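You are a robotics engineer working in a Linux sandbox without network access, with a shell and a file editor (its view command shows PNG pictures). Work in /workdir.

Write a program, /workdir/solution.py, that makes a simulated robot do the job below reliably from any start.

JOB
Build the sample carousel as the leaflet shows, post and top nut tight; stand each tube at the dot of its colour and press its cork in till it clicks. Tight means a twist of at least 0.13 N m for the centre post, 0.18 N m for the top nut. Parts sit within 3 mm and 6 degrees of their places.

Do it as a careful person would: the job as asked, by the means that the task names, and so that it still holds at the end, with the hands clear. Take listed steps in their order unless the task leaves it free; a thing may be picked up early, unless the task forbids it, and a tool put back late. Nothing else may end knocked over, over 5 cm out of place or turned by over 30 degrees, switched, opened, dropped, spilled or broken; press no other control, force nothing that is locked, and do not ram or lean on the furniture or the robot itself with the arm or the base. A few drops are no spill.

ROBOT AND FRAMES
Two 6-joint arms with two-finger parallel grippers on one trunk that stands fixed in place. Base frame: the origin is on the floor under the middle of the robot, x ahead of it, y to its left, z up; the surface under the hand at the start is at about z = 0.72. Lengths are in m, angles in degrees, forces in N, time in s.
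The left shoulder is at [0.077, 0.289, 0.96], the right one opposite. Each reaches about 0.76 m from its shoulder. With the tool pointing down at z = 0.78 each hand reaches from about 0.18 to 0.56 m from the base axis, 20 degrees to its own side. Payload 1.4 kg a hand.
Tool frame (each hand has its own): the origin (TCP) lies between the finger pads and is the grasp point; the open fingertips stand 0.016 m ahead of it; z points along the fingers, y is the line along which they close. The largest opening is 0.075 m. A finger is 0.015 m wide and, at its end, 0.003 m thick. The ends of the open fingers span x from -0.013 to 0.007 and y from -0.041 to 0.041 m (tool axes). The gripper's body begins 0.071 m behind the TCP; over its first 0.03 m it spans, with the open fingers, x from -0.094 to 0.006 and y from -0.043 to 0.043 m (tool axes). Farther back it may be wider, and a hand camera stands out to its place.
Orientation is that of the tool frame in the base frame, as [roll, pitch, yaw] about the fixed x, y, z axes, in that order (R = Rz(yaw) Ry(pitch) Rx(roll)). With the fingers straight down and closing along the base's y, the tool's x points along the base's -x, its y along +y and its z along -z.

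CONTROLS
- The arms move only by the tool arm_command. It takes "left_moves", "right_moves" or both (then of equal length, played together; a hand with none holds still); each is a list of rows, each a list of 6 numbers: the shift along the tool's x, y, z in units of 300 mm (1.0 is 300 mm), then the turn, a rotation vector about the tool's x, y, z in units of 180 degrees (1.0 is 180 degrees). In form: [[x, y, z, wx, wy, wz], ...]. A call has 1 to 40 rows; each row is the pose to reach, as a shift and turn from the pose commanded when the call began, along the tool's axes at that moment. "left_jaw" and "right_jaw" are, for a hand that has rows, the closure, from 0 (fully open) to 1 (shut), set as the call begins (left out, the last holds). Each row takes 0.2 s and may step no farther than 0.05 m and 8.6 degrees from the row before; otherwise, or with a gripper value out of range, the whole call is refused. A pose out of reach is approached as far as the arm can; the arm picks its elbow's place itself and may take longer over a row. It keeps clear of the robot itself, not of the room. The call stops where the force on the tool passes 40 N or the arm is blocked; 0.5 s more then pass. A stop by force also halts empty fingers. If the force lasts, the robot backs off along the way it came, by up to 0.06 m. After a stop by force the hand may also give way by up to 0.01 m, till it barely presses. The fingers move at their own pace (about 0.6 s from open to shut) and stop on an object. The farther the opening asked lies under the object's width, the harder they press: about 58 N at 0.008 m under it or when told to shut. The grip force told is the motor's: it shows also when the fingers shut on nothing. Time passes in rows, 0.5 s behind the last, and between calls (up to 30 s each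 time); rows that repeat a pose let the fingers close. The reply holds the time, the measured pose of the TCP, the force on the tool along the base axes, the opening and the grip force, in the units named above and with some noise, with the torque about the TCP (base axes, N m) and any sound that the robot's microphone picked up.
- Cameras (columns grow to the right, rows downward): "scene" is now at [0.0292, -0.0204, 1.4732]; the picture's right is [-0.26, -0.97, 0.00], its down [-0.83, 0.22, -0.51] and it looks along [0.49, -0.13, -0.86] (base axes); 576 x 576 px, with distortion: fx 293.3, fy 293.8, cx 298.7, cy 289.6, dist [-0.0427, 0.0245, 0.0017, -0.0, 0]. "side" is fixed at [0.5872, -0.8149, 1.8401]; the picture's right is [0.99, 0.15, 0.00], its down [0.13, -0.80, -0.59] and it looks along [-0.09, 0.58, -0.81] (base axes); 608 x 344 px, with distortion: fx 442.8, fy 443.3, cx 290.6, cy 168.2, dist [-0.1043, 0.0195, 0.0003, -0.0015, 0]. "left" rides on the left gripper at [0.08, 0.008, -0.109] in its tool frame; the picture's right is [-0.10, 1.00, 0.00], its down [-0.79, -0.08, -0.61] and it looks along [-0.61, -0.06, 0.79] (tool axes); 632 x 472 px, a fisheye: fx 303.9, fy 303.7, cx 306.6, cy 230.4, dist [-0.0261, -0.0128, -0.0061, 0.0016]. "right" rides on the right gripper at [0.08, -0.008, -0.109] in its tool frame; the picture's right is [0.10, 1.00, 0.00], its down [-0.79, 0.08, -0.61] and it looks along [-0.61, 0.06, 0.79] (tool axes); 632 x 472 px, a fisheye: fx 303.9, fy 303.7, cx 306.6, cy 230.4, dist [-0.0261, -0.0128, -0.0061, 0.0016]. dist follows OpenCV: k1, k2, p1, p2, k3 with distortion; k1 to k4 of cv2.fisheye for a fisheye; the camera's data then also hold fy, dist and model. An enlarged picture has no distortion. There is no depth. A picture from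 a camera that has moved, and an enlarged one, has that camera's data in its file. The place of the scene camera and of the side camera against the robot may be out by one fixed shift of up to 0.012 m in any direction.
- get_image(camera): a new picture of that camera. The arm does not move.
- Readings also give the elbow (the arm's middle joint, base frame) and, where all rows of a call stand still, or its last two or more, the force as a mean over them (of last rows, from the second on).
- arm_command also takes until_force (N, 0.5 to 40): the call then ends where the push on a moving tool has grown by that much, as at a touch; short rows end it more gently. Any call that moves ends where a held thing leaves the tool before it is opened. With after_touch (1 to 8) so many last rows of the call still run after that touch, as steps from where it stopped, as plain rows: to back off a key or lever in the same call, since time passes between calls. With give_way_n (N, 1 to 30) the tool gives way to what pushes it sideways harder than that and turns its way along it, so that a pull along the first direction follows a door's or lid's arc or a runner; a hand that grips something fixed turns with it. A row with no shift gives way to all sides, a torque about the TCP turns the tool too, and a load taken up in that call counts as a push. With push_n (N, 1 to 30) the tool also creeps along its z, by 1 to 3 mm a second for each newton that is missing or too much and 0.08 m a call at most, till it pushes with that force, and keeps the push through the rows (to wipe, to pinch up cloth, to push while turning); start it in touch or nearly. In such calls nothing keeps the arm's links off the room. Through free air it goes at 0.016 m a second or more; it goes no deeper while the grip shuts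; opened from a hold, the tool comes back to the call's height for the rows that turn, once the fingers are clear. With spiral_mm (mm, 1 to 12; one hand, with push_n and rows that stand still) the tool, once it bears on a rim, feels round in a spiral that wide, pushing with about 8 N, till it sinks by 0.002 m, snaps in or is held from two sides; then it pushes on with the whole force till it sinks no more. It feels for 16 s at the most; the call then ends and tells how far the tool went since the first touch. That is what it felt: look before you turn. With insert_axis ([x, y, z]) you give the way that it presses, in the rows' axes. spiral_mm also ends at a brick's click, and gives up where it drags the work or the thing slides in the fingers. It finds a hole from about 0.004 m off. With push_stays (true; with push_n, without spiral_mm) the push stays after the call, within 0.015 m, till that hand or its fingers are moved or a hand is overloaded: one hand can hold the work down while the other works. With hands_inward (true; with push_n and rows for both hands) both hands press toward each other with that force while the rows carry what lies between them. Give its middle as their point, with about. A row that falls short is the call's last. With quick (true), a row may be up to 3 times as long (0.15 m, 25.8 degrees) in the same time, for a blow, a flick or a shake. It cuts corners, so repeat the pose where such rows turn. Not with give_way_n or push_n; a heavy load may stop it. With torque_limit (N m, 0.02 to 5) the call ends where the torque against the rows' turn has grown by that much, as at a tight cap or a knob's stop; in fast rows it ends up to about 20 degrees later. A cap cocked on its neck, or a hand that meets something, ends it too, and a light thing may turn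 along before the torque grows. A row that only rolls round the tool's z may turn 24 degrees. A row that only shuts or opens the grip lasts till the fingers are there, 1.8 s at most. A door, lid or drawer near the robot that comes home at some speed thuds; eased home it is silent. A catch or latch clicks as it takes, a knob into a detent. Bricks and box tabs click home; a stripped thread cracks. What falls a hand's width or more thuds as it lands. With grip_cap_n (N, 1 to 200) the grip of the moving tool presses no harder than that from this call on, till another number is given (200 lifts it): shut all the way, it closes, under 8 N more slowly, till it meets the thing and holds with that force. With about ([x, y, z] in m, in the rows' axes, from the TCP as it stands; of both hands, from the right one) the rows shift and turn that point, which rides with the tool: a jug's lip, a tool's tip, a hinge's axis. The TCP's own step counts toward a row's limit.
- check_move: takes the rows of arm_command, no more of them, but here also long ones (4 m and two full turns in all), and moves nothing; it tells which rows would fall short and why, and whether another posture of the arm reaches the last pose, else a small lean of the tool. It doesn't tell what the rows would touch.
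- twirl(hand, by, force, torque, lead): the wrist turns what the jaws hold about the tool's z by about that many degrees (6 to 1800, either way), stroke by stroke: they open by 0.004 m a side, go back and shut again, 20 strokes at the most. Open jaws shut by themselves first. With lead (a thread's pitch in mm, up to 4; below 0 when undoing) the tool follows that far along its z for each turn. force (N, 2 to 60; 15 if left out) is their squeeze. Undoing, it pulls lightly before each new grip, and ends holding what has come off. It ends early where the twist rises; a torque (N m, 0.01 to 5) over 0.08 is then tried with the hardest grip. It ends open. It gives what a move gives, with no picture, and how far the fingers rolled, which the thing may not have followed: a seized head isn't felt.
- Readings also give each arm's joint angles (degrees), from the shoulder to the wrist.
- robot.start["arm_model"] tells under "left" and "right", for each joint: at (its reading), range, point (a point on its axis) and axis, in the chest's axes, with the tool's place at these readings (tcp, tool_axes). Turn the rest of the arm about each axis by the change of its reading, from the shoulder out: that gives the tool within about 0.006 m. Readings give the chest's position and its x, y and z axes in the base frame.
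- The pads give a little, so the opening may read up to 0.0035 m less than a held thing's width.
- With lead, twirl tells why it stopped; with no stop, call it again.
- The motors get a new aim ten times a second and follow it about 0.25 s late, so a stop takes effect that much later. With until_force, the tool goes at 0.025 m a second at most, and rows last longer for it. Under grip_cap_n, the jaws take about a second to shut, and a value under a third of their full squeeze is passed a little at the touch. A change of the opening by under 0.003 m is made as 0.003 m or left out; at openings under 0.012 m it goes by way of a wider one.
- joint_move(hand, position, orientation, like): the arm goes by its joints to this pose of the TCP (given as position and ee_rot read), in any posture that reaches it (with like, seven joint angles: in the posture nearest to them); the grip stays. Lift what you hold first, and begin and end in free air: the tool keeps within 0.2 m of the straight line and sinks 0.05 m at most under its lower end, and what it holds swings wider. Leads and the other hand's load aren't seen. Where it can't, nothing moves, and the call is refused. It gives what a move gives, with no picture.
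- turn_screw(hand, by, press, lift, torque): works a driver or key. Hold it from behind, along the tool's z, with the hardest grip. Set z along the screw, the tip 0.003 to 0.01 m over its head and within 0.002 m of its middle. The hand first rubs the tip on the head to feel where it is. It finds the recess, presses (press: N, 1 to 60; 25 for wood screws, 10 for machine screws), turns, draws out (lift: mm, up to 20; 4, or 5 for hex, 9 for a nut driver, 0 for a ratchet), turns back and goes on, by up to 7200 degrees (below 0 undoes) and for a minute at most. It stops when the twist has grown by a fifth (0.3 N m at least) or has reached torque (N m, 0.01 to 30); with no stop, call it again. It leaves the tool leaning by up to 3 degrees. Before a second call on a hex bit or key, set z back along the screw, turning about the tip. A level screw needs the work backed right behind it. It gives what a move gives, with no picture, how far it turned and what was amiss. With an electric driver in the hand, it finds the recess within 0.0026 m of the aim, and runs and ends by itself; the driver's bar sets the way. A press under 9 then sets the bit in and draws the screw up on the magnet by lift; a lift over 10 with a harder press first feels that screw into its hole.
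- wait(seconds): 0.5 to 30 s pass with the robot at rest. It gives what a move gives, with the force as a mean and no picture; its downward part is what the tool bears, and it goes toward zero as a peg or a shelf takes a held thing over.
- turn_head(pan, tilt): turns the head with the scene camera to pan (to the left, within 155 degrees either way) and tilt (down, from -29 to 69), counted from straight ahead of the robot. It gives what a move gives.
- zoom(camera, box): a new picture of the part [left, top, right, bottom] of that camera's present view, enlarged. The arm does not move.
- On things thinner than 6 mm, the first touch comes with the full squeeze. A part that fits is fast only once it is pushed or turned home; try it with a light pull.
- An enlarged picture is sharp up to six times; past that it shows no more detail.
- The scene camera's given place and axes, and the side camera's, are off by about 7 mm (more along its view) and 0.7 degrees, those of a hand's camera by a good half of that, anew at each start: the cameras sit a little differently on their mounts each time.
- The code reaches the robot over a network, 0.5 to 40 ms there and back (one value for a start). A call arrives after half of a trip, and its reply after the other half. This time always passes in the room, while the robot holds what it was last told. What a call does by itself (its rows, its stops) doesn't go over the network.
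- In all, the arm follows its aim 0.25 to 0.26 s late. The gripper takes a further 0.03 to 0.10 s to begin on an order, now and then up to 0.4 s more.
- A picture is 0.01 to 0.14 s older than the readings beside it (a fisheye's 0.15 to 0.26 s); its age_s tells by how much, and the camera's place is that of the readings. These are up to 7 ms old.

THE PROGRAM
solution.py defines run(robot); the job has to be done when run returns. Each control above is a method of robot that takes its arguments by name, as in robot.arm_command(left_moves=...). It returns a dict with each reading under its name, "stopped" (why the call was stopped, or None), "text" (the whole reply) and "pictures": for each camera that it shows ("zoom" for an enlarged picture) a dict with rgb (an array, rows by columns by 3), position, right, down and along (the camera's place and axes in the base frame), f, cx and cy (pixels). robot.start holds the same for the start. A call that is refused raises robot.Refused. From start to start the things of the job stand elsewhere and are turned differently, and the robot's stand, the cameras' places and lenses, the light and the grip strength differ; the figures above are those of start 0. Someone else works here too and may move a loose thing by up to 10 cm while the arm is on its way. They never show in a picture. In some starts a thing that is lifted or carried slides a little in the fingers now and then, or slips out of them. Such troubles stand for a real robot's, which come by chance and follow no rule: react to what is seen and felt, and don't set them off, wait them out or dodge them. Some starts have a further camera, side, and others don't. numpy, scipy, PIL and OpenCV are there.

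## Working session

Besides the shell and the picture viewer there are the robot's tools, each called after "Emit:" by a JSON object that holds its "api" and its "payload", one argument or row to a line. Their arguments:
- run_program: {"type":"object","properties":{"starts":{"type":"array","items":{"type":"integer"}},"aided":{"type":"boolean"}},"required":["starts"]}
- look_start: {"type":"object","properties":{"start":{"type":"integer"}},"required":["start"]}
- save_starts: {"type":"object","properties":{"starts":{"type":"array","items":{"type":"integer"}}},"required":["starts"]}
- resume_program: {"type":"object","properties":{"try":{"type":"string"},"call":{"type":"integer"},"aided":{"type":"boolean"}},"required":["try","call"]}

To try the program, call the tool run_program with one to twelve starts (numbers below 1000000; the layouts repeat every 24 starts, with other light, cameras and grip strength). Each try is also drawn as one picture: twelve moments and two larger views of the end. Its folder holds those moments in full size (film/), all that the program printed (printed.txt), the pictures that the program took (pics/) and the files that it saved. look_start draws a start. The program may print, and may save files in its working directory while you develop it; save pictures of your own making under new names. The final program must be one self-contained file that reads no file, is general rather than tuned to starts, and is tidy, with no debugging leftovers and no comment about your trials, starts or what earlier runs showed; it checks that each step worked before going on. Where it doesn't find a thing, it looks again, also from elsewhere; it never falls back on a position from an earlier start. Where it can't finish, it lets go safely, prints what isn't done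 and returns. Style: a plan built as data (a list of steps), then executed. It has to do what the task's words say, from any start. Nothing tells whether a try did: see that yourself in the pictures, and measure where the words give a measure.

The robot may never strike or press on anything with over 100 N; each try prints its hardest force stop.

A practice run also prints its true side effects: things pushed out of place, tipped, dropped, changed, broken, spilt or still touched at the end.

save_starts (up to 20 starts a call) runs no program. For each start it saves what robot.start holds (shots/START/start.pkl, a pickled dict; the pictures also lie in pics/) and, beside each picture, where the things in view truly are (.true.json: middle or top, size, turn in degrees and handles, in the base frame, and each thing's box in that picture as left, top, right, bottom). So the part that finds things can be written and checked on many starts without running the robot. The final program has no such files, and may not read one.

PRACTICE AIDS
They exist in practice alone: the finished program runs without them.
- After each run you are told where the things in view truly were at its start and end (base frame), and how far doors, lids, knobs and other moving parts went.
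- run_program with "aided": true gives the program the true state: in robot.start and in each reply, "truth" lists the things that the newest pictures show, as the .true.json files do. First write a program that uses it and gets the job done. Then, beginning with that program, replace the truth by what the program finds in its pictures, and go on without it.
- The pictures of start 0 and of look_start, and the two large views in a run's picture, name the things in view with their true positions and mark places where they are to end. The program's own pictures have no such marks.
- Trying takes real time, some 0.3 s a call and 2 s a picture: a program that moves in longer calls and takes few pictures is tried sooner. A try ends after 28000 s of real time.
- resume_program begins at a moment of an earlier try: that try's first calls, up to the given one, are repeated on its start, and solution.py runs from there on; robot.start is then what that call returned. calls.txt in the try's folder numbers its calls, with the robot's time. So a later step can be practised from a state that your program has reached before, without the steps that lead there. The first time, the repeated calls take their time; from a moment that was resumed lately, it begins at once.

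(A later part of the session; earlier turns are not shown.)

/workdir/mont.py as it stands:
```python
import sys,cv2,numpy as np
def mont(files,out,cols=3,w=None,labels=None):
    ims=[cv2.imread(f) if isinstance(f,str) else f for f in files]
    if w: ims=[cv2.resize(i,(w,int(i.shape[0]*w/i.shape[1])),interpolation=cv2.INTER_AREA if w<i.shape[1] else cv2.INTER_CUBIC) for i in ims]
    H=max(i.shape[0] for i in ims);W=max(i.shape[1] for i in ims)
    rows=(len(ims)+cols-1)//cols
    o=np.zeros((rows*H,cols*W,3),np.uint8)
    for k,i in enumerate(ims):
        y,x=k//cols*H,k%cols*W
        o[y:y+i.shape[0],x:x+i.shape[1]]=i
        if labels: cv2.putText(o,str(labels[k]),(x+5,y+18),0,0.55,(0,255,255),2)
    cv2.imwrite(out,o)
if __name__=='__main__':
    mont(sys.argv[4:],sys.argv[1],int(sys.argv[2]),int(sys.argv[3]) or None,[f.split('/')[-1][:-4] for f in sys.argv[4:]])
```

```bash
cd /workdir && cat src/40_world.py src/45_survey.py src/50_looking.py
```

```text
# ---------------------------------------------------------------------------
# What stands where, and ways for the hands that touch none of it
# ---------------------------------------------------------------------------

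SHOULDER_PLATE = np.array([[-0.11, -0.45, 0.77], [0.15, 0.45, 0.87]])
GRAZE = 0.004  # heights are known so well that this much room above things is counted in addition


@dataclass(eq=False)
class Thing:
    kind: str
    shape: Shape
    pose: np.ndarray
    placed: bool = False

    @property
    def place(self):
        return self.pose[:3, 3]

    @property
    def upright(self):
        return self.pose[2, 2] > 0.9

    def balls(self, pose):
        """Spheres (x, y, z, radius) that stand for the part when it is carried or lies."""
        radius, height = self.shape.radius, self.shape.height
        if radius > height:
            return np.c_[carry(pose, ring(radius - 0.003, 0.003, 20)), np.full(20, 0.003)]
        heights = np.linspace(radius, max(radius, height - radius), 5)
        return np.c_[carry(pose, heights[:, None] * UP), np.full(5, radius)]

    def posts(self):
        """Upright cylinders (x, y, radius, top) that enclose the part where it is."""
        if self.upright:
            return [(*self.place[:2], radius, self.place[2] + top) for radius, _, top in self.shape.drums()]
        return [(x, y, radius + 0.001, z + radius) for x, y, z, radius in self.balls(self.pose)]

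    def overlaps(self, other):
        mine, theirs = np.array(self.posts()), np.array(other.posts())
        apart = np.linalg.norm(mine[:, None, :2] - theirs[:, :2], axis=2) - mine[:, 2:3] - theirs[:, 2]
        return apart.min() < -0.008


@lru_cache
def gripper_balls(opening):
    """Spheres (x, y, z, radius) in the tool's frame that stand for fingers, body, wrist and camera."""
    balls = [(x, y, -0.085, 0.02) for x in (-0.012, -0.044, -0.076) for y in (-0.028, 0, 0.028)]
    balls += [(x, y, -0.072, 0.016) for x in (-0.012, -0.044, -0.076) for y in (-0.072, -0.05, 0.05, 0.072)]
    balls += [(-0.044, 0, -0.125, 0.038), (0.087, 0, -0.116, 0.02), (0.055, 0, -0.118, 0.01), (0.03, 0, -0.118, 0.01)]
    for z in (0.0145, 0.007, -0.001, -0.011, -0.024, -0.04, -0.06):
        radius = np.interp(z, FINGER_LENGTH, FINGER_THICKNESS) / 2
        for x in np.linspace(FINGER_FRONT - radius, np.interp(z, FINGER_LENGTH, FINGER_BACK) + radius, 4):
            balls += [(x, side * (opening / 2 + radius), z, radius) for side in (-1, 1)]
    return np.array(balls)


def arm_balls(hand, pose, joints, gripper):
    elbow, wrist, side, roll = (T[:3, 3] for T in hand.links(joints, hand.errors)[2:6])
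    links = np.c_[np.r_[np.linspace(elbow, wrist, 5)[2:], [side, roll]], np.full(5, 0.042)]
    return np.r_[links, np.c_[carry(pose, gripper[:, :3]), gripper[:, 3]]]


def parking(hand):
    return frame(tool_axes(-15 * hand.sign, 0), [0.22, hand.sign * 0.26, 0.98])


def route(hand, A, B):
    """Poses from A to B, swinging round the shoulder, eased at both ends; without A."""
    def coordinates(T):
        bearing = hand.bearing(T[:3, 3])
        R = about(UP, -bearing) @ T[:3, :3] @ tool_axes(0, 0)
        return np.r_[bearing, length((T[:3, 3] - hand.root)[:2]), T[2, 3],
                     Rotation.from_matrix(R).as_euler("ZYX", degrees=True)]

    def between(share):
        bearing, radius, z, *angles = a + share * (b - a)
        R = about(UP, bearing) @ Rotation.from_euler("ZYX", angles, degrees=True).as_matrix() @ tool_axes(0, 0)
        return frame(R, np.r_[(hand.root + radius * toward(bearing))[:2], z])

    a, b = coordinates(A), coordinates(B)
    shares = np.linspace(0, 1, 9)
    coarse = [between(share) for share in shares]
    swings = np.abs(np.diff([hand.joints(pose) for pose in coarse], axis=0)).max(1).clip(0, 30)
    rows = np.cumsum([0] + [max(*np.divide(gap(P, Q), (0.04, 7.5)), swing / 10, 1e-3)
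                            for P, Q, swing in zip(coarse, coarse[1:], swings)])
    pace = np.r_[0.5, np.ones(math.ceil(rows[-1]) - 1), 0.5]
    return [between(share) for share in np.interp(np.cumsum(pace) / pace.sum(), rows / rows[-1], shares)]


class World:
    """The things on the table and the two hands, of which one is parked while the other works."""

    def __init__(self, hands):
        self.hands = hands
        self.parked_balls = {hand: arm_balls(hand, parking(hand), hand.joints(parking(hand)), gripper_balls(FULL_OPENING))
                             for hand in hands}
        self.things = {}
        self.clutter = np.zeros((0, 4))
        self.floor = TABLE + 0.16
        self.directions = ring(1.0, 0, 36)[:, :2]
        self.own_extent = np.max([self.directions @ hand.root[:2] for hand in hands], axis=0) + 0.08
        self.parts_extent = 0.6 * self.directions[:, 0] + 0.28 * np.abs(self.directions[:, 1])

    def resting(self, *ignore):
        held = [hand.load for hand in self.hands]
        return [thing for thing in self.things.values() if thing not in ignore and thing not in held]

    def fence(self):
        """Takes the parts' outline as the limit beyond which unknown things may stand."""
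        self.floor = TABLE
        posts = np.array([post for thing in self.things.values() for post in thing.posts()])
        self.parts_extent = (posts[:, :2] @ self.directions.T + posts[:, 2:3]).max(0)

    def room(self, balls, ignore=()):
        """Each sphere's distance from the table, the things on it, the fence and the robot's plate."""
        centres, radii = balls[:, :3], balls[:, 3]
        posts = np.array([post for thing in self.resting(*ignore) for post in thing.posts()] + list(self.clutter))
        leeway = np.interp(centres[:, 2] - TABLE, [0.03, 0.06, 0.3, 0.34], [0.03, 0.055, 0.055, 0.09])
        limits = np.maximum(self.parts_extent + leeway[:, None], self.own_extent)
        distances = [centres[:, 2] - self.floor + GRAZE,
                     (limits - centres[:, :2] @ self.directions.T).min(1),
                     np.linalg.norm(centres - centres.clip(*SHOULDER_PLATE), axis=1) - 0.005]
        if len(posts):
            aside = np.linalg.norm(centres[:, None, :2] - posts[:, :2], axis=2) - posts[:, 2]
            above = centres[:, 2:] - posts[:, 3] + GRAZE
            distances.append((np.hypot(aside.clip(0), above.clip(0)) + np.maximum(aside, above).clip(None, 0)).min(1))
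        return np.min(distances, axis=0) - radii

    def clearance(self, hand, poses, opening, ignore=(), with_load=False):
        """The least room that the arm has at any of the poses; negative if one is out of reach."""
        gripper, balls = gripper_balls(opening), []
        for pose in poses:
            joints = hand.joints(hand.to_read(pose))
            if hand.slack(joints) < 3:
                return -1.0
            balls.append(arm_balls(hand, pose, joints, gripper))
            if with_load and hand.load:
                balls.append(hand.load.balls(pose @ hand.load_pose))
        balls = np.concatenate(balls)
        others = self.parked_balls[self.other(hand)]
        apart = np.linalg.norm(balls[:, None, :3] - others[:, :3], axis=2) - balls[:, 3:] - others[:, 3]
        return float(min(self.room(balls, ignore).min(), apart.min() - 0.02))

    def other(self, hand):
        return self.hands[self.hands[0] is hand]

    def way(self, hand, goal, opening):
        """The lowest of several ways to the goal that is about as clear as its ends, or None."""
        start = hand.pose
        ends = self.clearance(hand, [start, goal], opening, with_load=True)
        best, best_room = None, min(0.002, ends - 0.002)
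        heights = np.arange(min(start[2, 3], goal[2, 3]), max(start[2, 3], goal[2, 3], 0.96) + 0.03, 0.03)
        for height, pull in itertools.chain(itertools.product(heights, [0.0]), itertools.product(heights, [0.05])):
            lifted = [shifted(T, max(0.0, height - T[2, 3]) * UP - pull * toward(hand.bearing(T[:3, 3])))
                      for T in (start, goal)]
            stops = [start] + lifted + [goal]
            poses = [T for A, B in zip(stops, stops[1:]) if max(gap(A, B)) > 1e-4 for T in route(hand, A, B)] or [goal]
            room = self.clearance(hand, poses, opening, with_load=True)
            if room > best_room and room > -1:
                best, best_room = poses, room
                if room > min(0.015, ends - 0.001):
                    break
        return best

    def move(self, hand, goal, opening=None):
        for _ in range(3):
            poses = self.way(hand, goal, hand.opening if opening is None else opening)
            if poses is None:
                raise Trouble(f"no free way for the {hand.side} hand")
            hand.anchor()
            hand.play([hand.to_read(pose) for pose in poses], opening)
            hand.come_to_rest()
            distance, angle = gap(hand.pose, goal)
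            if distance < 0.015 and angle < 4:
                return
        raise Trouble(f"the {hand.side} hand does not get where it should")

    def park(self, hand):
        if gap(hand.pose, parking(hand))[0] > 0.03:
            self.move(hand, parking(hand))

    def travel(self, hand, goal, opening=None):
        self.park(self.other(hand))
        self.move(hand, goal, opening)


def viewpoint(hand, target, axes, distance, off_axis=12.0):
    """The tool's pose from which its camera sees the target at a distance, off_axis degrees from the fingers' way."""
    sight = axes @ about([0, 1, 0], -off_axis) @ UP
    return frame(axes, target - distance * sight - axes @ hand.eye[:3, 3])


# ---------------------------------------------------------------------------
# Finding the loose parts by colour and outline in several views
# ---------------------------------------------------------------------------

@dataclass(frozen=True)
class Kind:
    """How a part looks. tint: logs of its brightness, red over green and yellow over blue, against the table's."""

    shape: Shape
    tint: tuple
    core: tuple  # radius, foot and top of the region that shows this tint
    count: int = 1
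    spread: float = 0.04

    def core_points(self):
        radius, foot, top = self.core
        return np.concatenate([ring(radius, z, 8) for z in np.linspace(foot, top, 3)])

    def likeness(self, tints):
        strength = length(self.tint[1:])
        a, b = unit(self.tint[1:])
        scales = np.array([[1 / 0.5, 0, 0], np.r_[0, a, b] / (self.spread + 0.3 * strength),
                           np.r_[0, -b, a] / (self.spread + 0.08 * strength)], np.float32)
        return np.exp(-0.5 * (((tints - np.float32(self.tint)) @ scales.T) ** 2).sum(-1))


LABELS = {"green": (-0.85, -0.38, 0.29), "yellow": (-0.3, 0.19, 1.05), "red": (-0.85, 0.9, 0.45),
          "purple": (-0.3, 0.33, -0.42), "orange": (-0.5, 0.58, 1.15), "blue": (-0.65, -0.38, -0.72),
          "pink": (-0.05, 0.43, 0.03)}
KINDS = {"disc": Kind(DISC, (0.19, 0.18, 0.34), (0.03, 0.004, 0.006)),
         **{f"{colour} tube": Kind(TUBE, tint, (0.008, 0.033, 0.055)) for colour, tint in LABELS.items()},
         "post": Kind(POST, (0.0, 0.19, 0.75), (0.007, 0.008, 0.044)),
         "nut": Kind(NUT, (-0.6, 0.27, 0.24), (0.009, 0.016, 0.03)),
         "cork": Kind(CORK, (-0.05, 0.27, 0.45), (0.01, 0.016, 0.024), 7)}
BARE_TABLE = Kind(None, (0, 0.01, 0.02), None, spread=0.1)


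def resting_poses(shape, place, fallen):
    """The ways in which a part may stand or, if fallen, lie with its middle over a place."""
    foot = np.r_[place[:2], TABLE]
    if shape is DISC:
        return [frame(about(UP, yaw), foot) for yaw in np.arange(0, 360 / 7, 360 / 7 / 12)]
    poses = [frame(p=foot)]
    if fallen or shape is POST:
        for yaw in range(0, 360, 10):
            R = about(UP, yaw) @ about([0, 1, 0], 90)
            poses.append(frame(R, foot + shape.radius * UP - R[:, 2] * shape.height / 3))
    return poses


def doubt_at_rest(shape, pose):
    """How far a part that rests on the table or in the rack may be from its supposed pose."""
    if pose[2, 2] > 0.9:
        return [0.01, 0.01, 0.002 if shape is TUBE else 0.001, 0.003, 0.003, 0.1 if shape in (BASE, DISC) else 1e-6]
    return [0.001, 0.01, 0.01, 0.2, 0.003, 1e-6]


class Survey:
    """Wide views of the table from several places."""

    def __init__(self, views, base):
        self.plan = Plan(base[:2, 3] - [0.36, 0.5], base[:2, 3] + [0.45, 0.56], 0.003)
        for view in views:
            self.mask(view)
        cells = self.plan.points(TABLE)
        distance = np.linalg.norm(cells - base[:3, 3], axis=2)
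        bare = (distance > 0.105) & (distance < 0.17) & ((cells - base[:3, 3]) @ base[:3, 3] < -0.02)
        for _ in range(2):
            self.views, self.tints = [], []
            for view in views:
                self.add(view, cells[bare][::3])
            bare = (self.likeness(BARE_TABLE, cells) > 0.45) & (distance < 0.4)

    @staticmethod
    def mask(view):
        """Marks the gripper and the dark corners of the lens as blind."""
        pixels = np.moveaxis(np.mgrid[2:view.size[0]:4, 2:view.size[1]:4], 0, -1)
        off_centre = np.linalg.norm(pixels - view.centre, axis=2) > 0.97 * view.focal[0]
        covered = gripper_hides(view, carry(view.camera, view.rays(pixels.reshape(-1, 2))), 0.003)
        view.blind = cv2.resize((off_centre | covered.reshape(off_centre.shape)).T.astype(np.float32), tuple(view.size))

    def add(self, view, bare_points):
        """Takes in a view, its colours measured against those of the bare table."""
        pixels = view.project(bare_points)
        pixels = pixels[view.shows(pixels, 3)]
        if len(pixels) >= 50:
            logs = np.log(view.smooth(0.8) + 8)
            red, green, blue = np.moveaxis(logs - np.median(sample(logs, pixels), axis=0), 2, 0)
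            self.tints.append(np.dstack([(red + green + blue) / 3, red - green, (red + green) / 2 - blue]))
            self.views.append(view)

    def likenesses(self, kind, points):
        """Per view, how much the points look like a kind of part, and whether it shows them."""
        pixels = [view.project(points).astype(np.float32) for view in self.views]
        shown = np.array([view.shows(at, 2) for view, at in zip(self.views, pixels)])
        return np.array([kind.likeness(sample(tints, at)) for tints, at in zip(self.tints, pixels)]) * shown, shown

    def likeness(self, kind, points):
        likenesses, shown = self.likenesses(kind, points)
        return likenesses.sum(0) / (shown.sum(0) + 0.7)

    def candidates(self, kind, others):
        height = kind.shape.radius if kind.shape is POST else np.mean(kind.core[1:])
        likeness = self.likeness(kind, self.plan.points(TABLE + height)).astype(np.float32)
        for x, y, radius, _ in (post for other in others for post in other.posts()):
            likeness[np.linalg.norm(self.plan.xy - [x, y], axis=2) < radius + 0.002] = 0
        inner, outer = (cv2.GaussianBlur(likeness, (0, 0), size * kind.shape.radius / self.plan.cell)
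                        for size in (0.5, 1.5))
        cells = peaks(inner - 0.8 * outer, 6, 0.02)[:4 + 2 * kind.count]
        return [self.plan.place(cell, TABLE) for cell in cells]

    def judge(self, kind, place, fallen, others):
        """A mark for a part near a place, and its best pose there."""
        nearest = sorted(self.views, key=lambda view: (not view.shows(view.project(place), 20),
                                                       length(view.camera[:3, 3] - place)))[:4]
        results = [search(kind.shape, pose, nearest, 0.007 if kind.shape.height < 0.05 else 0.009, others)
                   for pose in resting_poses(kind.shape, place, fallen)]
        pose = max(results, key=lambda result: result[1])[0]
        pose = fit(kind.shape, pose, nearest, doubt_at_rest(kind.shape, pose), others, (0.003, 0.0015))[0]
        edges = search(kind.shape, pose, nearest, 0.0008, others)[1]
        return edges * math.sqrt(self.likeness(kind, carry(pose, kind.core_points())).mean()), pose

    def find(self, wanted, others, fallen=False):
        """Kind, mark and pose of the wanted parts (so many of each kind); the best mark wins each place."""
        options = [(*self.judge(KINDS[name], place, fallen, others), name)
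                   for name in wanted for place in self.candidates(KINDS[name], others)]
        found, taken = [], list(others)
        for mark, pose, name in sorted(options, key=lambda option: -option[0]):
            thing = Thing(name, KINDS[name].shape, pose)
            if sum(other.kind == name for other, _ in found) < wanted[name] and not any(map(thing.overlaps, taken)):
                found.append((thing, mark))
                taken.append(thing)
        return found

    def clutter(self, things):
        """Upright cylinders (x, y, radius, top) over what else stands between the parts, such as the rack."""
        likenesses, shown = self.likenesses(BARE_TABLE, self.plan.points(TABLE))
        taken = (likenesses.max(0) < 0.1) & (shown.sum(0) >= 2)
        distances = [np.linalg.norm(self.plan.xy - thing.place[:2], axis=2) for thing in things]
        taken &= np.min(distances, axis=0) < 0.14
        for x, y, radius, _ in (post for thing in things if thing.shape is not TUBE for post in thing.posts()):
            taken[np.linalg.norm(self.plan.xy - [x, y], axis=2) < radius + 0.006] = False
        cells = cv2.erode(taken.astype(np.uint8), np.ones((7, 7), np.uint8))[::3, ::3] > 0
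        places = self.plan.xy[::3, ::3][cells]
        return np.c_[places, np.full(len(places), 0.014), np.full(len(places), TABLE + 0.032)]


# ---------------------------------------------------------------------------
# Getting to know the table
# ---------------------------------------------------------------------------

# x, y (to the hand's own side), z, azimuth (likewise) and lean of the tool for the wide views
LOOKOUTS = ((0.27, 0.26, 1.0, 0, 6), (0.36, 0.26, 1.04, 0, 18), (0.42, 0.21, 1.04, -30, 12),
            (0.42, 0.11, 1.05, 10, 22), (0.31, 0.08, 1.0, 0, 6))


def lookouts(world, hand):
    """Takes the hand to each of the lookouts that it can reach."""
    for x, y, z, azimuth, lean in LOOKOUTS:
        for more in (0, 4, 8, 12):
            pose = frame(tool_axes(azimuth * hand.sign, lean + more), [x, y * hand.sign, z])
            if hand.slack(hand.joints(hand.to_read(pose))) > 5 and world.way(hand, pose, FULL_OPENING):
                world.travel(hand, pose, FULL_OPENING)
                yield
                break


def find_base(world):
    for hand in world.hands:
        pose = spot_base(hand.look())
        if pose is not None:
            return pose
    for hand in world.hands:
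        for _ in lookouts(world, hand):
            pose = spot_base(hand.look())
            if pose is not None:
                return pose
    raise Trouble("the carousel's base is not to be seen")


def telling_viewpoint(world, hand, calibration):
    """The free viewpoint of the base that would improve the arm's calibration most."""
    target, options = calibration.base[:3, 3] + BASE_TOP * UP, []
    for turn, lean, roll, distance in itertools.product(range(-60, 61, 20), range(0, 51, 10), (-50, 0, 50),
                                                        (0.27, 0.32, 0.38)):
        pose = viewpoint(hand, target, tool_axes(hand.bearing(target) + turn, lean, roll), distance, 14)
        if length(pose[:2, 3]) < length(target[:2]) - 0.03 and pose[2, 3] > world.floor + 0.03:
            read = hand.to_read(pose)
            if hand.slack(hand.joints(read)) > 9:
                options.append((calibration.news(hand, read), pose))
    for _, pose in sorted(options, key=lambda option: -option[0]):
        if world.clearance(hand, [pose], FULL_OPENING) > 0.005 and world.way(hand, pose, FULL_OPENING):
            return pose
    raise Trouble(f"the {hand.side} hand finds no place from which to look at the base")


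def calibrate(world):
    """Calibrates both arms on the base and takes the wide views."""
    calibration, views = Calibration(world.hands, find_base(world)), []

    def measure(hand, margin):
        view = hand.look(BASE.hull(calibration.base, margin))
        sighting = sight_base(view)
        if sighting is not None:
            calibration.add(hand, view.read, sighting)
        return sighting is not None

    for hand in world.hands:
        seen = 0
        for attempt in range(12):
            world.travel(hand, telling_viewpoint(world, hand, calibration), FULL_OPENING)
            seen += measure(hand, 0.005 if seen > 1 else 0.02 + 0.005 * attempt)
            if seen == 7:
                break
        else:
            raise Trouble(f"the {hand.side} camera does not see the base well")
        own = []
        for _ in lookouts(world, hand):
            own.append(hand.look())
            if own[-1].shows(own[-1].project(ring(DOT_CIRCLE, BASE_TOP, 7, calibration.base[:3, 3]))).all():
                measure(hand, 0.005)
        locate_fingers(hand, own)
        views += [(hand, view) for view in own]
    for hand, view in views:
        hand.locate(view)
    world.things["base"] = Thing("base", BASE, calibration.base, placed=True)
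    return [view for _, view in views]


def recognise(world, hand, thing, radius=0.012):
    """Looks for a resting thing near its supposed place and, if it is there, notes its exact pose."""
    others = world.resting(thing)
    view = hand.look(thing.shape.hull(thing.pose, radius))
    pose, share = sight(thing.shape, [thing.pose], view, radius, partial(doubt_at_rest, thing.shape), others)
    if share > 0.45:
        thing.pose = pose
    return share > 0.45


def go_and_see(world, thing, turns=(0, -30, 30)):
    """Takes a hand to where it has a good view of a thing."""
    target = carry(thing.pose, UP * thing.shape.height / 2)
    for hand in sorted(world.hands, key=lambda hand: length(hand.root - target)):
        for lean, turn, distance in itertools.product((15, 0, 30, 45, -15), turns, (0.28, 0.34, 0.4)):
            pose = viewpoint(hand, target, tool_axes(hand.bearing(target) + turn, lean), distance, 18)
            if hand.slack(hand.joints(hand.to_read(pose))) > 6:
                if world.clearance(hand, [pose], FULL_OPENING) > 0.01 and world.way(hand, pose, FULL_OPENING):
                    world.travel(hand, pose, FULL_OPENING)
                    return hand
    raise Trouble(f"no hand gets a view of the {thing.kind}")
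```

```bash
cd /workdir && cat src/60_handling.py src/70_assembly.py dev/harness.py dev/common.py dev/exp.py dev/devtools.py dev/data.py dev/fake.py dev/t15.py dev/collect.py dev/exp1.py
```

```text
# ---------------------------------------------------------------------------
# Taking a standing part, and putting it down
# ---------------------------------------------------------------------------

TURNS = np.arange(-120, 121, 10)
LEANS = (0, 8, 16, 24, 32, 40, 48, 56, 62, 68)


@dataclass(frozen=True)
class Grip:
    """A point of the pads, `ahead` of the TCP, meets the part's axis at `height`, where the part is `width` wide."""

    height: float
    ahead: float
    width: float
    force: float

    @property
    def opening(self):
        return self.width + 0.011

    def pose(self, place, azimuth, lean):
        axes = tool_axes(azimuth, lean)
        return frame(axes, place + self.height * UP - self.ahead * axes[:, 2])


GRIPS = {POST: Grip(0.040, 0.002, 0.022, 40), DISC: Grip(0.015, 0.009, 0.021, 40), NUT: Grip(0.0235, 0.005, 0.030, 32),
         TUBE: Grip(0.083, 0.003, 0.025, 25), CORK: Grip(0.019, 0.005, 0.030, 40)}


def rise(shape):
    """How far over a grip the fingertips are well clear of the part."""
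    return shape.height - GRIPS[shape].height + 0.03


def comfort(world, hand, thing, pose, lift=0.0):
    """A mark for a tool pose on a part, from the room around it and in the joints; -inf if it will not do."""
    poses = [pose, shifted(pose, (lift or rise(thing.shape)) * UP)]
    slack = min(hand.slack(hand.joints(hand.to_read(at))) for at in poses)
    room = world.clearance(hand, poses, GRIPS[thing.shape].opening, [thing]) if slack > 4 else 0.0
    return min(room, 0.012) * 1000 + min(slack, 15) / 2 if room > 0.003 else -math.inf


def best_grip(world, hand, thing, place, lean, lift=0.0):
    """Mark and azimuth of the best grip on a part that stands at a place."""
    grip, bearing = GRIPS[thing.shape], hand.bearing(place)
    return max((comfort(world, hand, thing, grip.pose(place, bearing + turn, lean), lift) - abs(turn) / 30, bearing + turn)
               for turn in TURNS)


def choose_grip(world, thing, target, lift):
    """Hand, azimuth and lean for a grip that serves both where the part stands and at the target; or None."""
    options = []
    for hand, lean in itertools.product(world.hands, LEANS):
        if not options or lean < 20 + min(option[3] for option in options):
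            mark, azimuth = best_grip(world, hand, thing, thing.place, lean)
            if mark > -math.inf:
                mark += best_grip(world, hand, thing, target, lean, lift)[0] - lean / 5
            if mark > -math.inf:
                options.append((mark, hand, azimuth, lean))
    return max(options, key=lambda option: option[0])[1:] if options else None


def load_pose(hand):
    return hand.pose @ hand.load_pose


def carrying(hand, foot, azimuth, axis=UP):
    """The tool's pose in which the load has its foot at a place and stands along an axis."""
    held = hand.load_pose[:3, 2]
    axes = tool_axes(azimuth, math.degrees(math.atan2(-held[0], -held[2])))
    axes = aligning(axes @ held, axis) @ axes
    return frame(axes, foot - axes @ hand.load_pose[:3, 3])


def see_load(hand):
    """Measures how the load sits in the fingers."""
    shape = hand.load.shape
    spin = 0.05 if shape is DISC else 1e-6
    view = hand.look(shape.hull(load_pose(hand), 0.005))
    pose, share = sight(shape, [view.tool @ hand.load_pose], view, 0.005, lambda _: [0.002] * 3 + [0.03, 0.03, spin])
    if share < 0.5:
        raise Trouble(f"the {hand.load.kind} does not sit in the fingers as it should")
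    hand.load_pose = inverse(view.tool) @ pose


def pick(world, hand, thing, azimuth, lean):
    grip, hover = GRIPS[thing.shape], rise(thing.shape) * UP
    world.travel(hand, shifted(grip.pose(thing.place, azimuth, lean), hover), grip.opening)
    if not recognise(world, hand, thing):
        raise Trouble(f"the {thing.kind} is not where it was")
    pose = grip.pose(thing.place, azimuth, lean)
    hand.anchor()
    hand.follow([shifted(pose, hover - 0.008 * UP), shifted(pose, 0.006 * UP)])
    hand.slide(pose, 0.003)
    hand.settle(pose, 0.0015)
    hand.jaws(0, grip_cap_n=grip.force)
    if not -0.004 < hand.opening - grip.width < 0.002:
        raise Trouble(f"the fingers missed the {thing.kind}")
    hand.load, hand.load_pose = thing, inverse(hand.pose) @ thing.pose
    hand.follow([shifted(pose, 0.04 * UP)])
    see_load(hand)


def let_go(world, hand):
    """Opens the fingers and takes them straight up off the part."""
    thing = hand.load
    thing.pose, hand.load = load_pose(hand), None
    hand.jaws(GRIPS[thing.shape].opening)
    hand.slide(shifted(hand.pose, rise(thing.shape) * UP))


# ---------------------------------------------------------------------------
# Fitting the parts together
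# ---------------------------------------------------------------------------

STUD_TOP, POST_SEAT, POCKET_FLOOR = 0.032, 0.0206, 0.012
DISC_SEAT = POST_SEAT + 0.05
PROBES = [np.zeros(3)] * 3 + list(ring(0.0012, 0, 6)) + list(ring(0.0024, 0, 9))


def see_part(world, hand, thing, doubt, radius=0.008):
    """Measures the pose of a part of the carousel."""
    view = hand.look(thing.shape.hull(thing.pose, radius / 2))
    others = world.resting(thing)
    if hand.load:
        others.append(Thing(hand.load.kind, hand.load.shape, view.tool @ hand.load_pose))
    pose, share = sight(thing.shape, [thing.pose], view, radius, lambda _: doubt, others)
    if share < 0.45:
        raise Trouble(f"the {thing.kind} is not where it was")
    return pose


def see_carousel(world, hand, name):
    """Measures the base or the disc; all that is built so far goes with it."""
    thing = world.things[name]
    change = see_part(world, hand, thing, [0.005] * 3 + [0.02, 0.02, 0.1]) @ inverse(thing.pose)
    for other in world.resting():
        if other.placed:
            other.pose = change @ other.pose


def work_in(hand, seat, azimuth, height, passed, guide=None):
    """Lowers the load toward a height over its seat and feels about until its foot is below `passed`."""
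    correction = np.zeros(3)
    for probe in PROBES:
        foot = carry(seat, height * UP + correction)
        axis = seat[:3, 2] if guide is None else unit(guide - foot)
        hand.follow([carrying(hand, foot, azimuth, axis)], 3, 0.004)
        offset = carry(inverse(seat), load_pose(hand)[:3, 3])
        if offset[2] < passed:
            return
        correction = ((correction + probe - offset) * [1, 1, 0]).clip(-0.005, 0.005)
    raise Trouble(f"the {hand.load.kind} does not go in")
import pickle, time, sys, traceback
sys.path.insert(0,'/workdir/dev')
from devtools import *
class Spy:
    def __init__(s,robot,n=0): s._r=robot; s.n=n; s.start=robot.start; s.Refused=robot.Refused; s.last=robot.start
    def __getattr__(s,k):
        f=getattr(s._r,k)
        def g(**kw):
            r=f(**kw); s.n+=1
            if 'time_s' in r and 'left_position' in r: s.last=r
            x={a:b for a,b in r.items() if not a.startswith(('left_','right_','chest','head','time_s','text','pictures','left joints','right joints','stops so')) and b}
            if x: say('  [%d %s] !! %s'%(s.n,k,x))
            return r
        return g
def say(*a): print(*a,file=LOG)
SPY=None; VIEWS=[]
_look=Hand.look
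def look(self,points=None):
    v=_look(self,points); v.call=SPY.n; VIEWS.append(v); del VIEWS[:-60]; return v
Hand.look=look
def overlay(v,shape,pose,others,name):
    im=v.rgb[...,::-1].copy()
    for u in seen_outline(shape,pose,v,others)[1]: cv2.circle(im,tuple((u*16).round().astype(int).tolist()),16,(0,255,0),-1,cv2.LINE_AA,4)
    os.makedirs('ov',exist_ok=True); cv2.imwrite(f'ov/{name}.jpg',im)
_fit=fit
def fit(shape,pose,views,doubt,others=(),*a,**k):
    p,share=_fit(shape,pose,views,doubt,others,*a,**k)
    if SPY and len(views)==1 and hasattr(views[0],'call') and isinstance(shape,Shape):
        nm=[k for k,v in globals().items() if isinstance(v,Shape) and v==shape and k.isupper()]; nm=nm[0] if nm else 'X'
        overlay(views[0],shape,p,others,'%04d_%s'%(views[0].call,nm))
        say('  [%d] fit %s share %.2f at %s tilt %s'%(views[0].call,nm,share,p[:3,3].round(4),(p[:2,2]*57.3).round(1)))
    return p,share
def save(world,tag,extra=None):
    rob=[h.robot for h in world.hands]
    for h in world.hands: h.robot=None
    st=dict(n=SPY.n,hands=[{k:v for k,v in h.__dict__.items()} for h in world.hands],world={k:v for k,v in world.__dict__.items() if k not in ('hands','parked_balls')},extra=extra,t=SPY.last['time_s'])
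    os.makedirs('st',exist_ok=True); dump(st,'st/%04d_%s.pkl'%(SPY.n,tag.replace(' ','_')))
    for h,r in zip(world.hands,rob): h.robot=r
    say('== %s: call %d, t %.0f, real %.0f, cpu %.0f'%(tag,SPY.n,SPY.last['time_s'],time.time()-T0,time.process_time()))
def begin(robot):
    global SPY,T0
    T0=time.time()
    if robot.start.get('time_s',1)==0:
        SPY=Spy(robot); return World([Hand(SPY,s) for s in ('left','right')]),None
    st=load(open('/workdir/dev/resume.txt').read().strip(),globals()); SPY=Spy(robot,st['n'])
    hands=[]
    for d in st['hands']:
        h=object.__new__(Hand); h.__dict__.update(d); h.robot=SPY; hands.append(h); h.senses=np.array([-h.sign,1,1,1,h.sign,-h.sign]); h.aim=d.get('aim',h.read)
    W=World(hands); W.__dict__.update(st['world'])
    for n,t in W.things.items():
        t.kind=n.rstrip(' 0123456789'); t.shape=BASE if n=='base' else KINDS[t.kind].shape
    return W,st['extra']
_add=Calibration.add
def add(self,hand,read,s):
    global CAL; CAL=self
    pred=twist_of(inverse(self.base)@self.effect(hand,read)[1]@s)*np.repeat([1e3,57.3],3)
    m=_add(self,hand,read,s); say(hand.side,hand.joints(read).round(),'pred',pred.round(1),'miss %.1f'%max(m)); return m
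Calibration.add=add

def state(h,tag=''):
    P=h.pose; say('  [%d] %-10s t %.1f at %s az %.1f lean %.1f F %s T %s w %.4f g %.0f'%(SPY.n,tag,h.reply['time_s'],(P[:3,3]*1e3).round(1),heading(np.cross(P[:3,1],UP)),math.degrees(math.acos(-P[2,2])),h.force.round(1),h.torque.round(2),h.opening,h.reply[h.side+'_grasp_force']))
def text(h): say('     TEXT',' | '.join(l for l in h.reply['text'].split('\n') if not l.startswith(('left_','right_','chest','head','time_s'))),[k for k in h.reply if not k.startswith(('left_','right_','chest','head','time_s','text','pictures','stopped'))])
def snap(h,name,pts=None):
    v=h.look(pts); os.makedirs('ov',exist_ok=True); cv2.imwrite('ov/%04d_%s.jpg'%(SPY.n,name),v.rgb[...,::-1]); return v
_follow=Hand.follow
def follow(self,poses,push=0.0,*a,**k):
    _follow(self,poses,push,*a,**k)
    if VERBOSE: state(self,'push %g'%push); say('        miss',((self.pose-poses[-1])[:3,3]*1e3).round(1))
Hand.follow=follow; VERBOSE=False
_see_load=see_load
def see_load(h):
    old=h.load_pose; _see_load(h); say('   in hand change',(twist_of(inverse(old)@h.load_pose)*np.repeat([1e3,57.3],3)).round(1))
def rel(W,pose): 
    r=inverse(W.things['base'].pose)@pose; return '%s tilt %s yaw %.1f'%((r[:3,3]*1e3).round(1),(r[:2,2]*57.3).round(1),wrap(heading(r[:3,0]),360/7))
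def run(robot):
    global VERBOSE
    W,_=begin(robot)
    try:
        h=W.hands[1]; t=W.things['post']; b=W.things['base']; d=W.things['disc']; t.placed=True
        b.pose=b.pose@frame(about(UP,-39)); h.slide(shifted(h.pose,.07*UP)); see_carousel(W,h,'base')
        t0=time.time(); seat=b.pose@frame(p=DISC_SEAT*UP)
        h,az,lean=choose_grip(W,d,seat[:3,3],.06); say(h.side,az,lean,time.time()-t0); VERBOSE=True
        pick(W,h,d,az,lean); save(W,'disc held')
        def azimuths():
            a0=h.bearing(b.place); y=heading((inverse(b.pose)@carrying(h,b.place,a0)@h.load_pose)[:3,0])
            return a0-wrap(y,360/7)+np.arange(-2,3)*360/7
        k=np.argmax([comfort(W,h,d,carrying(h,seat[:3,3],a),.06)-abs(a-h.bearing(b.place))/30 for a in azimuths()]); az=azimuths()[k]; say(k,az)
        W.travel(h,carrying(h,seat[:3,3]+.045*UP-.08*toward(az),az)); see_load(h); see_carousel(W,h,'base')
        seat=b.pose@frame(p=DISC_SEAT*UP); az=azimuths()[k]
        h.slide(carrying(h,seat[:3,3]+.042*UP,az)); h.slide(carrying(h,seat[:3,3]+.033*UP,az),.003); say(rel(W,load_pose(h)))
        try: say('second look',rel(W,see_part(W,h,b,[.002]*3+[.005]*3)))
        except Trouble as e: say(e)
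        h.anchor(); work_in(h,seat,az,.017,.022); say(rel(W,load_pose(h)))
        work_in(h,seat,az,0,.002); say(rel(W,load_pose(h)))
        h.follow([carrying(h,seat[:3,3],az)],0); let_go(W,h); d.placed=True
        h.slide(shifted(h.pose,.03*UP-.05*toward(az)))
        b.pose=see_part(W,h,b,[.005]*3+[.02,.02,.1]); d.pose=see_part(W,h,d,[.005]*3+[.02,.02,.1]); say('DISC',rel(W,d.pose)); save(W,'disc on')
    except Exception: traceback.print_exc(file=LOG); print('EXC')
import pickle, sys, os, cv2, numpy as np, json, glob
np.set_printoptions(precision=4,suppress=True,linewidth=160)
class _Log:
    def write(s,t):
        with open('dev.log','a') as f: f.write(t)
    def flush(s): pass
LOG=_Log()
class _P(pickle.Pickler):
    def persistent_id(s,o):
        if isinstance(o,np.ndarray) and o.dtype==np.uint8 and o.ndim==3: return ('png',cv2.imencode('.png',o)[1].tobytes())
        if type(o).__name__ in ('View','Thing','Shape','Plan'): return ('obj',type(o).__name__,id(o),{k:v for k,v in o.__dict__.items() if k not in ('edge_fields','tints')})
        return None
def dump(o,path):
    with open(path,'wb') as f: _P(f).dump(o)
def load(path,ns=None):
    if ns is None:
        import lib; ns=lib.__dict__
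    memo={}
    class U(pickle.Unpickler):
        def persistent_load(s,p):
            if p[0]=='png': return cv2.imdecode(np.frombuffer(p[1],np.uint8),1)
            if p[2] not in memo:
                o=object.__new__(ns[p[1]]); o.__dict__.update(p[3]); p[1]=='View' and setattr(o,'edge_fields',{}); memo[p[2]]=o
            return memo[p[2]]
    with open(path,'rb') as f: return U(f).load()
def true_things(s):
    th={}
    for f in glob.glob(f'/workdir/shots/{s%24}/pics/*.true.json'):
        for t in json.load(open(f))['things']: th[(t['name'],tuple(t['centre']))]=t
    return list(th.values())
from devtools import *; from lib import *
import functools
def survey(s):
    f=[f for f in sorted(glob.glob(f"/workdir/runs/*_start{s}/log.pkl")) if os.path.getsize(f)>4e6][-1]
    b=load(f)
    class R: start=b['start']
    H=[Hand(R,k) for k in ('left','right')]
    cal=Calibration(H,b['base'])
    for side,read,seen in b['sight']:
        h=H[side=='right']
        if h.joints(read)[2]>40 or '008_' not in f: m=cal.add(h,read,seen)
    for h in H: locate_fingers(h,[v for t,v in b['views'] if t=='survey' and v.source==h.side])
    for t,v in b['views']: H[v.source=='right'].locate(v)
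    T=true_things(s); tb=[t for t in T if t['name']=='carousel base'][0]
    M=cal.base@inverse(frame(about(UP,tb['yaw']-90),[*tb['centre'][:2],.72]))
    for t in T: t['at']=carry(M,t['centre']); t['foot']=np.r_[t['at'][:2],t['foot_top_z'][0]]; t['dyaw']=heading(M[:3,0])
    return H,cal,b['views'],T
"""dry run: perfect arm, no pictures"""
import pickle,numpy as np
from scipy.spatial.transform import Rotation as Rot
class Fake:
    class Refused(Exception): pass
    def __init__(s,n):
        s.start=pickle.load(open(f'/workdir/shots/{n}/start.pkl','rb')); s.r=dict(s.start); s.rows=0
    def arm_command(s,**k):
        for h in ('left','right'):
            rows=k.get(h+'_moves')
            if not rows: continue
            rows=np.array(rows); assert len(rows)<=40; s.rows+=len(rows)
            pr=np.zeros(6)
            for r in rows:
                d=np.linalg.norm(r[:3]-pr[:3])*.3; a=np.degrees((Rot.from_rotvec(pr[3:]*np.pi).inv()*Rot.from_rotvec(r[3:]*np.pi)).magnitude()); pr=r
                assert d<=.05 and a<=8.6,(d,a)
            R=Rot.from_euler('xyz',s.r[h+'_ee_rot'],degrees=True)
            s.r=dict(s.r); s.r[h+'_position']=list(np.array(s.r[h+'_position'])+R.apply(rows[-1,:3]*.3)); s.r[h+'_ee_rot']=list((R*Rot.from_rotvec(rows[-1,3:]*np.pi)).as_euler('xyz',degrees=True))
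            if h+'_jaw' in k: s.r[h+'_width']=.075*(1-k[h+'_jaw'])
        s.r['stopped']=None
        return s.r
    def wait(s,**k): return s.r
from data import *; import time,sys,copy
NAMES={'mint':'green','chamomile':'yellow','hibiscus':'red','lavender':'purple','marigold':'orange','cornflower':'blue','rose':'pink'}
def kind(t):
    n=t['name']; w=n.split()
    return NAMES[w[0]]+' tube' if w[0] in NAMES else w[-1]
for s in map(int,sys.argv[1:]):
    H,cal,V,T=survey(s); t0=time.time()
    S=Survey([v for t,v in V if t=='survey'],cal.base); base=Thing('base',BASE,cal.base)
    F=S.find({n:k.count+1 for n,k in KINDS.items()},[base]); out=[]; cnt={}
    for th,m in F:
        cnt[th.kind]=cnt.get(th.kind,0)+1
        mid=carry(th.pose,UP*th.shape.height/2); d=min(length((mid-t['at'])[:2]) for t in T if kind(t)==th.kind)*1e3
        if cnt[th.kind]>KINDS[th.kind].count: out.append('(%s %d)'%(th.kind[:3],m*100) if m>.1 else '')
        elif th.kind!='cork' or cnt['cork']==7: out.append('%s %d%s'%(th.kind[:3],m*100,'!%d'%d if d>7 and th.kind!='cork' else ''))
    print(s,' '.join(o for o in out if o),'%.0fs'%(time.time()-t0),flush=True)
def side_view(W,t,lean):
    target = carry(t.pose, UP * t.shape.height / 2)
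    for hand in sorted(W.hands, key=lambda hand: length(hand.root - target)):
        W.call_up(hand)
        for l,distance,turn in itertools.product((lean,lean-10), (0.2,0.24), (0,20,-20,40,-40,60,-60)):
            pose = viewpoint(hand, target, tool_axes(hand.bearing(target) + turn, l), distance, 20)
            if W.clearance(hand, [pose], FULL_OPENING) > 0.012 and W.way(hand, pose, FULL_OPENING):
                W.travel(hand, pose, FULL_OPENING); return hand
def run(robot):
    W,_=begin(robot); log=dict(start=dict(robot.start),views=[])
    try:
        views=calibrate(W); log['views']=[('survey',v) for v in views]; log['base']=CAL.base; log['sight']=[(a.side,b,c) for a,b,c in CAL.sightings]
        S=Survey(views,CAL.base)
        for name,k in KINDS.items():
            F=S.find(k,W.resting()); say(name,[float(round(m,2)) for m,p in F[:k.count+1]])
            for i,(m,p) in enumerate(F[:k.count]):
                n=name+(f' {i+1}' if k.count>1 else ''); W.things[n]=Thing(n,k.shape,p)
        W.clutter=S.clutter(W.resting()); W.fence(); save(W,'survey')
        for n in ('nut','post','cork 1','disc','yellow tube','base'):
            t=W.things[n]
            for lean in (45,20):
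                h=side_view(W,t,lean)
                if h:
                    v=h.look(t.shape.hull(t.pose,0.006)); log['views'].append((n,v))
        log['things']=W.things
        for h in W.hands: W.park(h)
    except Exception: traceback.print_exc(file=LOG); print('EXC')
    dump(log,'log.pkl')
def holding(pose,height,azimuth,lean): return frame(tool_axes(azimuth, lean), pose[:3, 3] + height * UP)
def see_load(W,h,radius=.004):
    t=h.load; v=h.look(t.shape.hull(h.pose@h.load_pose,radius))
    pose,share=sight(t.shape,[v.tool@h.load_pose],v,radius,lambda p:[.002]*3+[.03,.03,1e-6])
    new=inverse(v.tool)@pose; say('   in hand change',(twist_of(inverse(h.load_pose)@new)*np.repeat([1e3,57.3],3)).round(2)); h.load_pose=new
def see_base(W,h):
    b=W.things['base']; v=h.look(BASE.hull(b.pose,.004)); oth=W.resting(b)+([Thing('l',h.load.shape,v.tool@h.load_pose)] if h.load else [])
    b.pose,share=sight(BASE,[b.pose],v,.008,lambda p:[.01]*3+[.03,.03,.2],oth); say('   base yaw %.2f'%heading(b.pose[:3,0]))
def run(robot):
    W,_=begin(robot)
    try:
        h=W.hands[1]; t=W.things['post']; b=W.things['base']; lean=20
        az=h.bearing(t.place)
        say([round(W.clearance(h,[holding(t.pose,.042,az+d,lean)],.04,[t])*1e3) for d in range(-90,91,15)])
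        W.travel(h,shifted(holding(t.pose,.042,az,lean),.06*UP),.04); state(h,'hover')
        recognise(W,h,t); G=holding(t.pose,.042,az,lean); say('goal',G[:3,3]*1e3)
        h.slide(shifted(G,.06*UP)); state(h); h.slide(G); state(h)
        for i in range(3): h.slide(G); state(h,'settle')
        recognise(W,h,t)
        h.jaws(0,grip_cap_n=30); state(h,'grip'); text(h); h.pause(); state(h)
        h.load,h.load_pose=t,inverse(h.pose)@t.pose
        h.slide(shifted(h.pose,.05*UP)); state(h,'lift'); see_load(W,h)
        az=h.bearing(b.place)+40
        def goal(z): 
            P=b.pose@frame(p=z*UP); R=aligning(tool_axes(az,lean)@h.load_pose[:3,2],P[:3,2])@tool_axes(az,lean)
            return frame(R,P[:3,3]-R@h.load_pose[:3,3])
        W.travel(h,goal(.05)); state(h,'over'); see_load(W,h); see_base(W,h)
        h.slide(goal(.036)); h.settle(goal(.036)); state(h,'near'); see_base(W,h); say('goal',goal(.036)[:3,3]*1e3)
        for i in range(3): h.slide(goal(.035)); state(h,'settle')
        see_base(W,h); see_load(W,h); say('off',(inverse(b.pose)@h.pose@h.load_pose)[:3,3]*1e3)
        save(W,'near')
        for i in range(10):
            h.play([shifted(h.read,-.001*UP)]); state(h,'down')
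        see_base(W,h); say('off',(inverse(b.pose)@h.pose@h.load_pose)[:3,3]*1e3); see_load(W,h)
        save(W,'down')
    except Exception: traceback.print_exc(file=LOG); print('EXC')
```

```bash
cd /workdir && cat runs/019_start15/dev.log; ls runs/019_start15 runs/019_start15/ov runs/019_start15/pics; python3 mont.py v/a.jpg 3 500 runs/019_start15/ov/*; cat shots/15/pics/*scene.true.json | head -c 2500
```

```text
  [348] fit BASE share 0.93 at [ 0.5118 -0.043   0.7198] tilt [-0.1  0.1]
right -7.25278214961606 16 0.7609884738922119
  [351] fit DISC share 0.86 at [ 0.51   -0.3579  0.7187] tilt [-0.   0.4]
  [352] push 0     t 487.9 at [ 510.6 -357.7  753.3] az -7.3 lean 16.8 F [-0.8  0.3  0. ] T [-0.01  0.02  0.03] w 0.0316 g 0
        miss [ 3.  -0.1  4.9]
  [353] push 0     t 489.2 at [ 506.7 -358.1  742.7] az -7.0 lean 15.7 F [-2.3  0.5 -0.3] T [-0.01 -0.02  0.01] w 0.0316 g 0
        miss [-0.9 -0.5  0.3]
  [355] push 0     t 492.0 at [ 503.1 -358.4  776. ] az -7.2 lean 14.8 F [-2.6  1.  -2.4] T [-0.01 -0.04 -0.02] w 0.0215 g 35
        miss [-4.5 -0.8 -6.4]
  [357] fit DISC share 0.89 at [ 0.5048 -0.3571  0.7512] tilt [1.2 0.4]
   in hand change [-0.4  0.2 -0.1 -0.1  0.  -0.1]
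== disc held: call 357, t 493, real 25, cpu 2
2 41.847610836105844
  [360] fit DISC share 0.85 at [ 0.4529 -0.0974  0.8344] tilt [-0.2  0.3]
   in hand change [-0.1 -0.  -0.   0.1 -0.1  0. ]
  [361] fit BASE share 0.00 at [ 0.5118 -0.043   0.7198] tilt [-0.1  0.1]
Traceback (most recent call last):
  File "solution.py", line 1472, in run
    W.travel(h,carrying(h,seat[:3,3]+.045*UP-.08*toward(az),az)); see_load(h); see_carousel(W,h,'base')
                                                                               ~~~~~~~~~~~~^^^^^^^^^^^^
  File "solution.py", line 1361, in see_carousel
    change = see_part(world, hand, thing, [0.005] * 3 + [0.02, 0.02, 0.1]) @ inverse(thing.pose)
             ~~~~~~~~^^^^^^^^^^^^^^^^^^^^^^^^^^^^^^^^^^^^^^^^^^^^^^^^^^^^^
  File "solution.py", line 1354, in see_part
    raise Trouble(f"the {thing.kind} is not where it was")
<run_path>.Trouble: the base is not where it was
runs/019_start15:
calls.txt
dev.log
film
film.png
ov
pics
printed.txt
solution.py
st

runs/019_start15/ov:
0348_BASE.jpg
0351_DISC.jpg
0357_DISC.jpg
0360_DISC.jpg
0361_BASE.jpg

runs/019_start15/pics:
390_zoom.json
390_zoom.png
393_zoom.json
393_zoom.png
396_zoom.json
396_zoom.png
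402_zoom.json
402_zoom.png
405_zoom.json
405_zoom.png
406_zoom.json
406_zoom.png
{"time_s": 0.0, "things": [{"name": "carousel base", "centre": [0.525, -0.05, 0.736], "size": [0.18, 0.18, 0.032], "yaw": -90.0, "tilt": 0, "foot_top_z": [0.72, 0.752], "box": [264, 261, 352, 348]}, {"name": "tube disc", "centre": [0.516, -0.366, 0.729], "size": [0.144, 0.144, 0.018], "yaw": -75.0, "tilt": 0, "foot_top_z": [0.72, 0.738], "box": [177, 391, 248, 464]}, {"name": "mint tube", "centre": [0.579, 0.155, 0.771], "size": [0.025, 0.025, 0.095], "yaw": -95.0, "tilt": 0, "foot_top_z": [0.724, 0.819], "box": [382, 226, 401, 246]}, {"name": "chamomile tube", "centre": [0.41, 0.116, 0.767], "size": [0.025, 0.025, 0.095], "yaw": 153.0, "tilt": 0, "foot_top_z": [0.72, 0.815], "box": [305, 193, 318, 216]}, {"name": "hibiscus tube", "centre": [0.584, 0.204, 0.771], "size": [0.025, 0.025, 0.095], "yaw": -95.0, "tilt": 0, "foot_top_z": [0.724, 0.819], "box": [397, 207, 417, 229]}, {"name": "lavender tube", "centre": [0.55, 0.378, 0.767], "size": [0.025, 0.025, 0.095], "yaw": 152.0, "tilt": 0, "foot_top_z": [0.72, 0.815], "box": [428, 131, 452, 159]}, {"name": "marigold tube", "centre": [0.523, 0.324, 0.767], "size": [0.025, 0.025, 0.095], "yaw": 87.0, "tilt": 0, "foot_top_z": [0.72, 0.815], "box": [404, 143, 426, 172]}, {"name": "cornflower tube", "centre": [0.575, 0.105, 0.771], "size": [0.025, 0.025, 0.095], "yaw": -95.0, "tilt": 0, "foot_top_z": [0.724, 0.819], "box": [366, 245, 384, 264]}, {"name": "rose tube", "centre": [0.521, 0.135, 0.771], "size": [0.025, 0.025, 0.095], "yaw": -95.0, "tilt": 0, "foot_top_z": [0.724, 0.819], "box": [353, 216, 370, 238]}, {"name": "centre post", "centre": [0.566, -0.207, 0.758], "size": [0.022, 0.022, 0.077], "yaw": -77.0, "tilt": 0, "foot_top_z": [0.72, 0.797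], "box": [272, 372, 284, 385]}, {"name": "top nut", "centre": [0.504, -0.215, 0.737], "size": [0.03, 0.03, 0.034], "yaw": -99.0, "tilt": 0, "foot_top_z": [0.72, 0.754], "box": [243, 356, 259, 370]}, {"name": "cork", "centre": [0.447, 0.237, 0.733], "size": [0.03, 0.03, 0.026], "yaw": -34.0, "tilt": 0, "foot_top_z": [0.72, 0.746], "box": [351, 166, 366, 182]}, {"name": "cork", "centre": [0.448, 0.175, 0.733], "size": [0.03, 0.03, 0.026], "yaw": -71.0, "tilt": 0, "foot_top_z": [0.72, 0.746], "box": [334, 189, 350, 205]}, {"name": "cork", "centre": [0.397, 0.042, 0.733], "size": [0.03, 0.03, 0.026], "yaw": -179.0, "tilt": 0, "foot_top_z": [0.72, 0.746], "box": [277, 225, 292, 240]}, {"name": "cork", "centre": [0.384, -0.05, 0.733], "size": [0.03, 0.03, 0.026], "yaw": 
```

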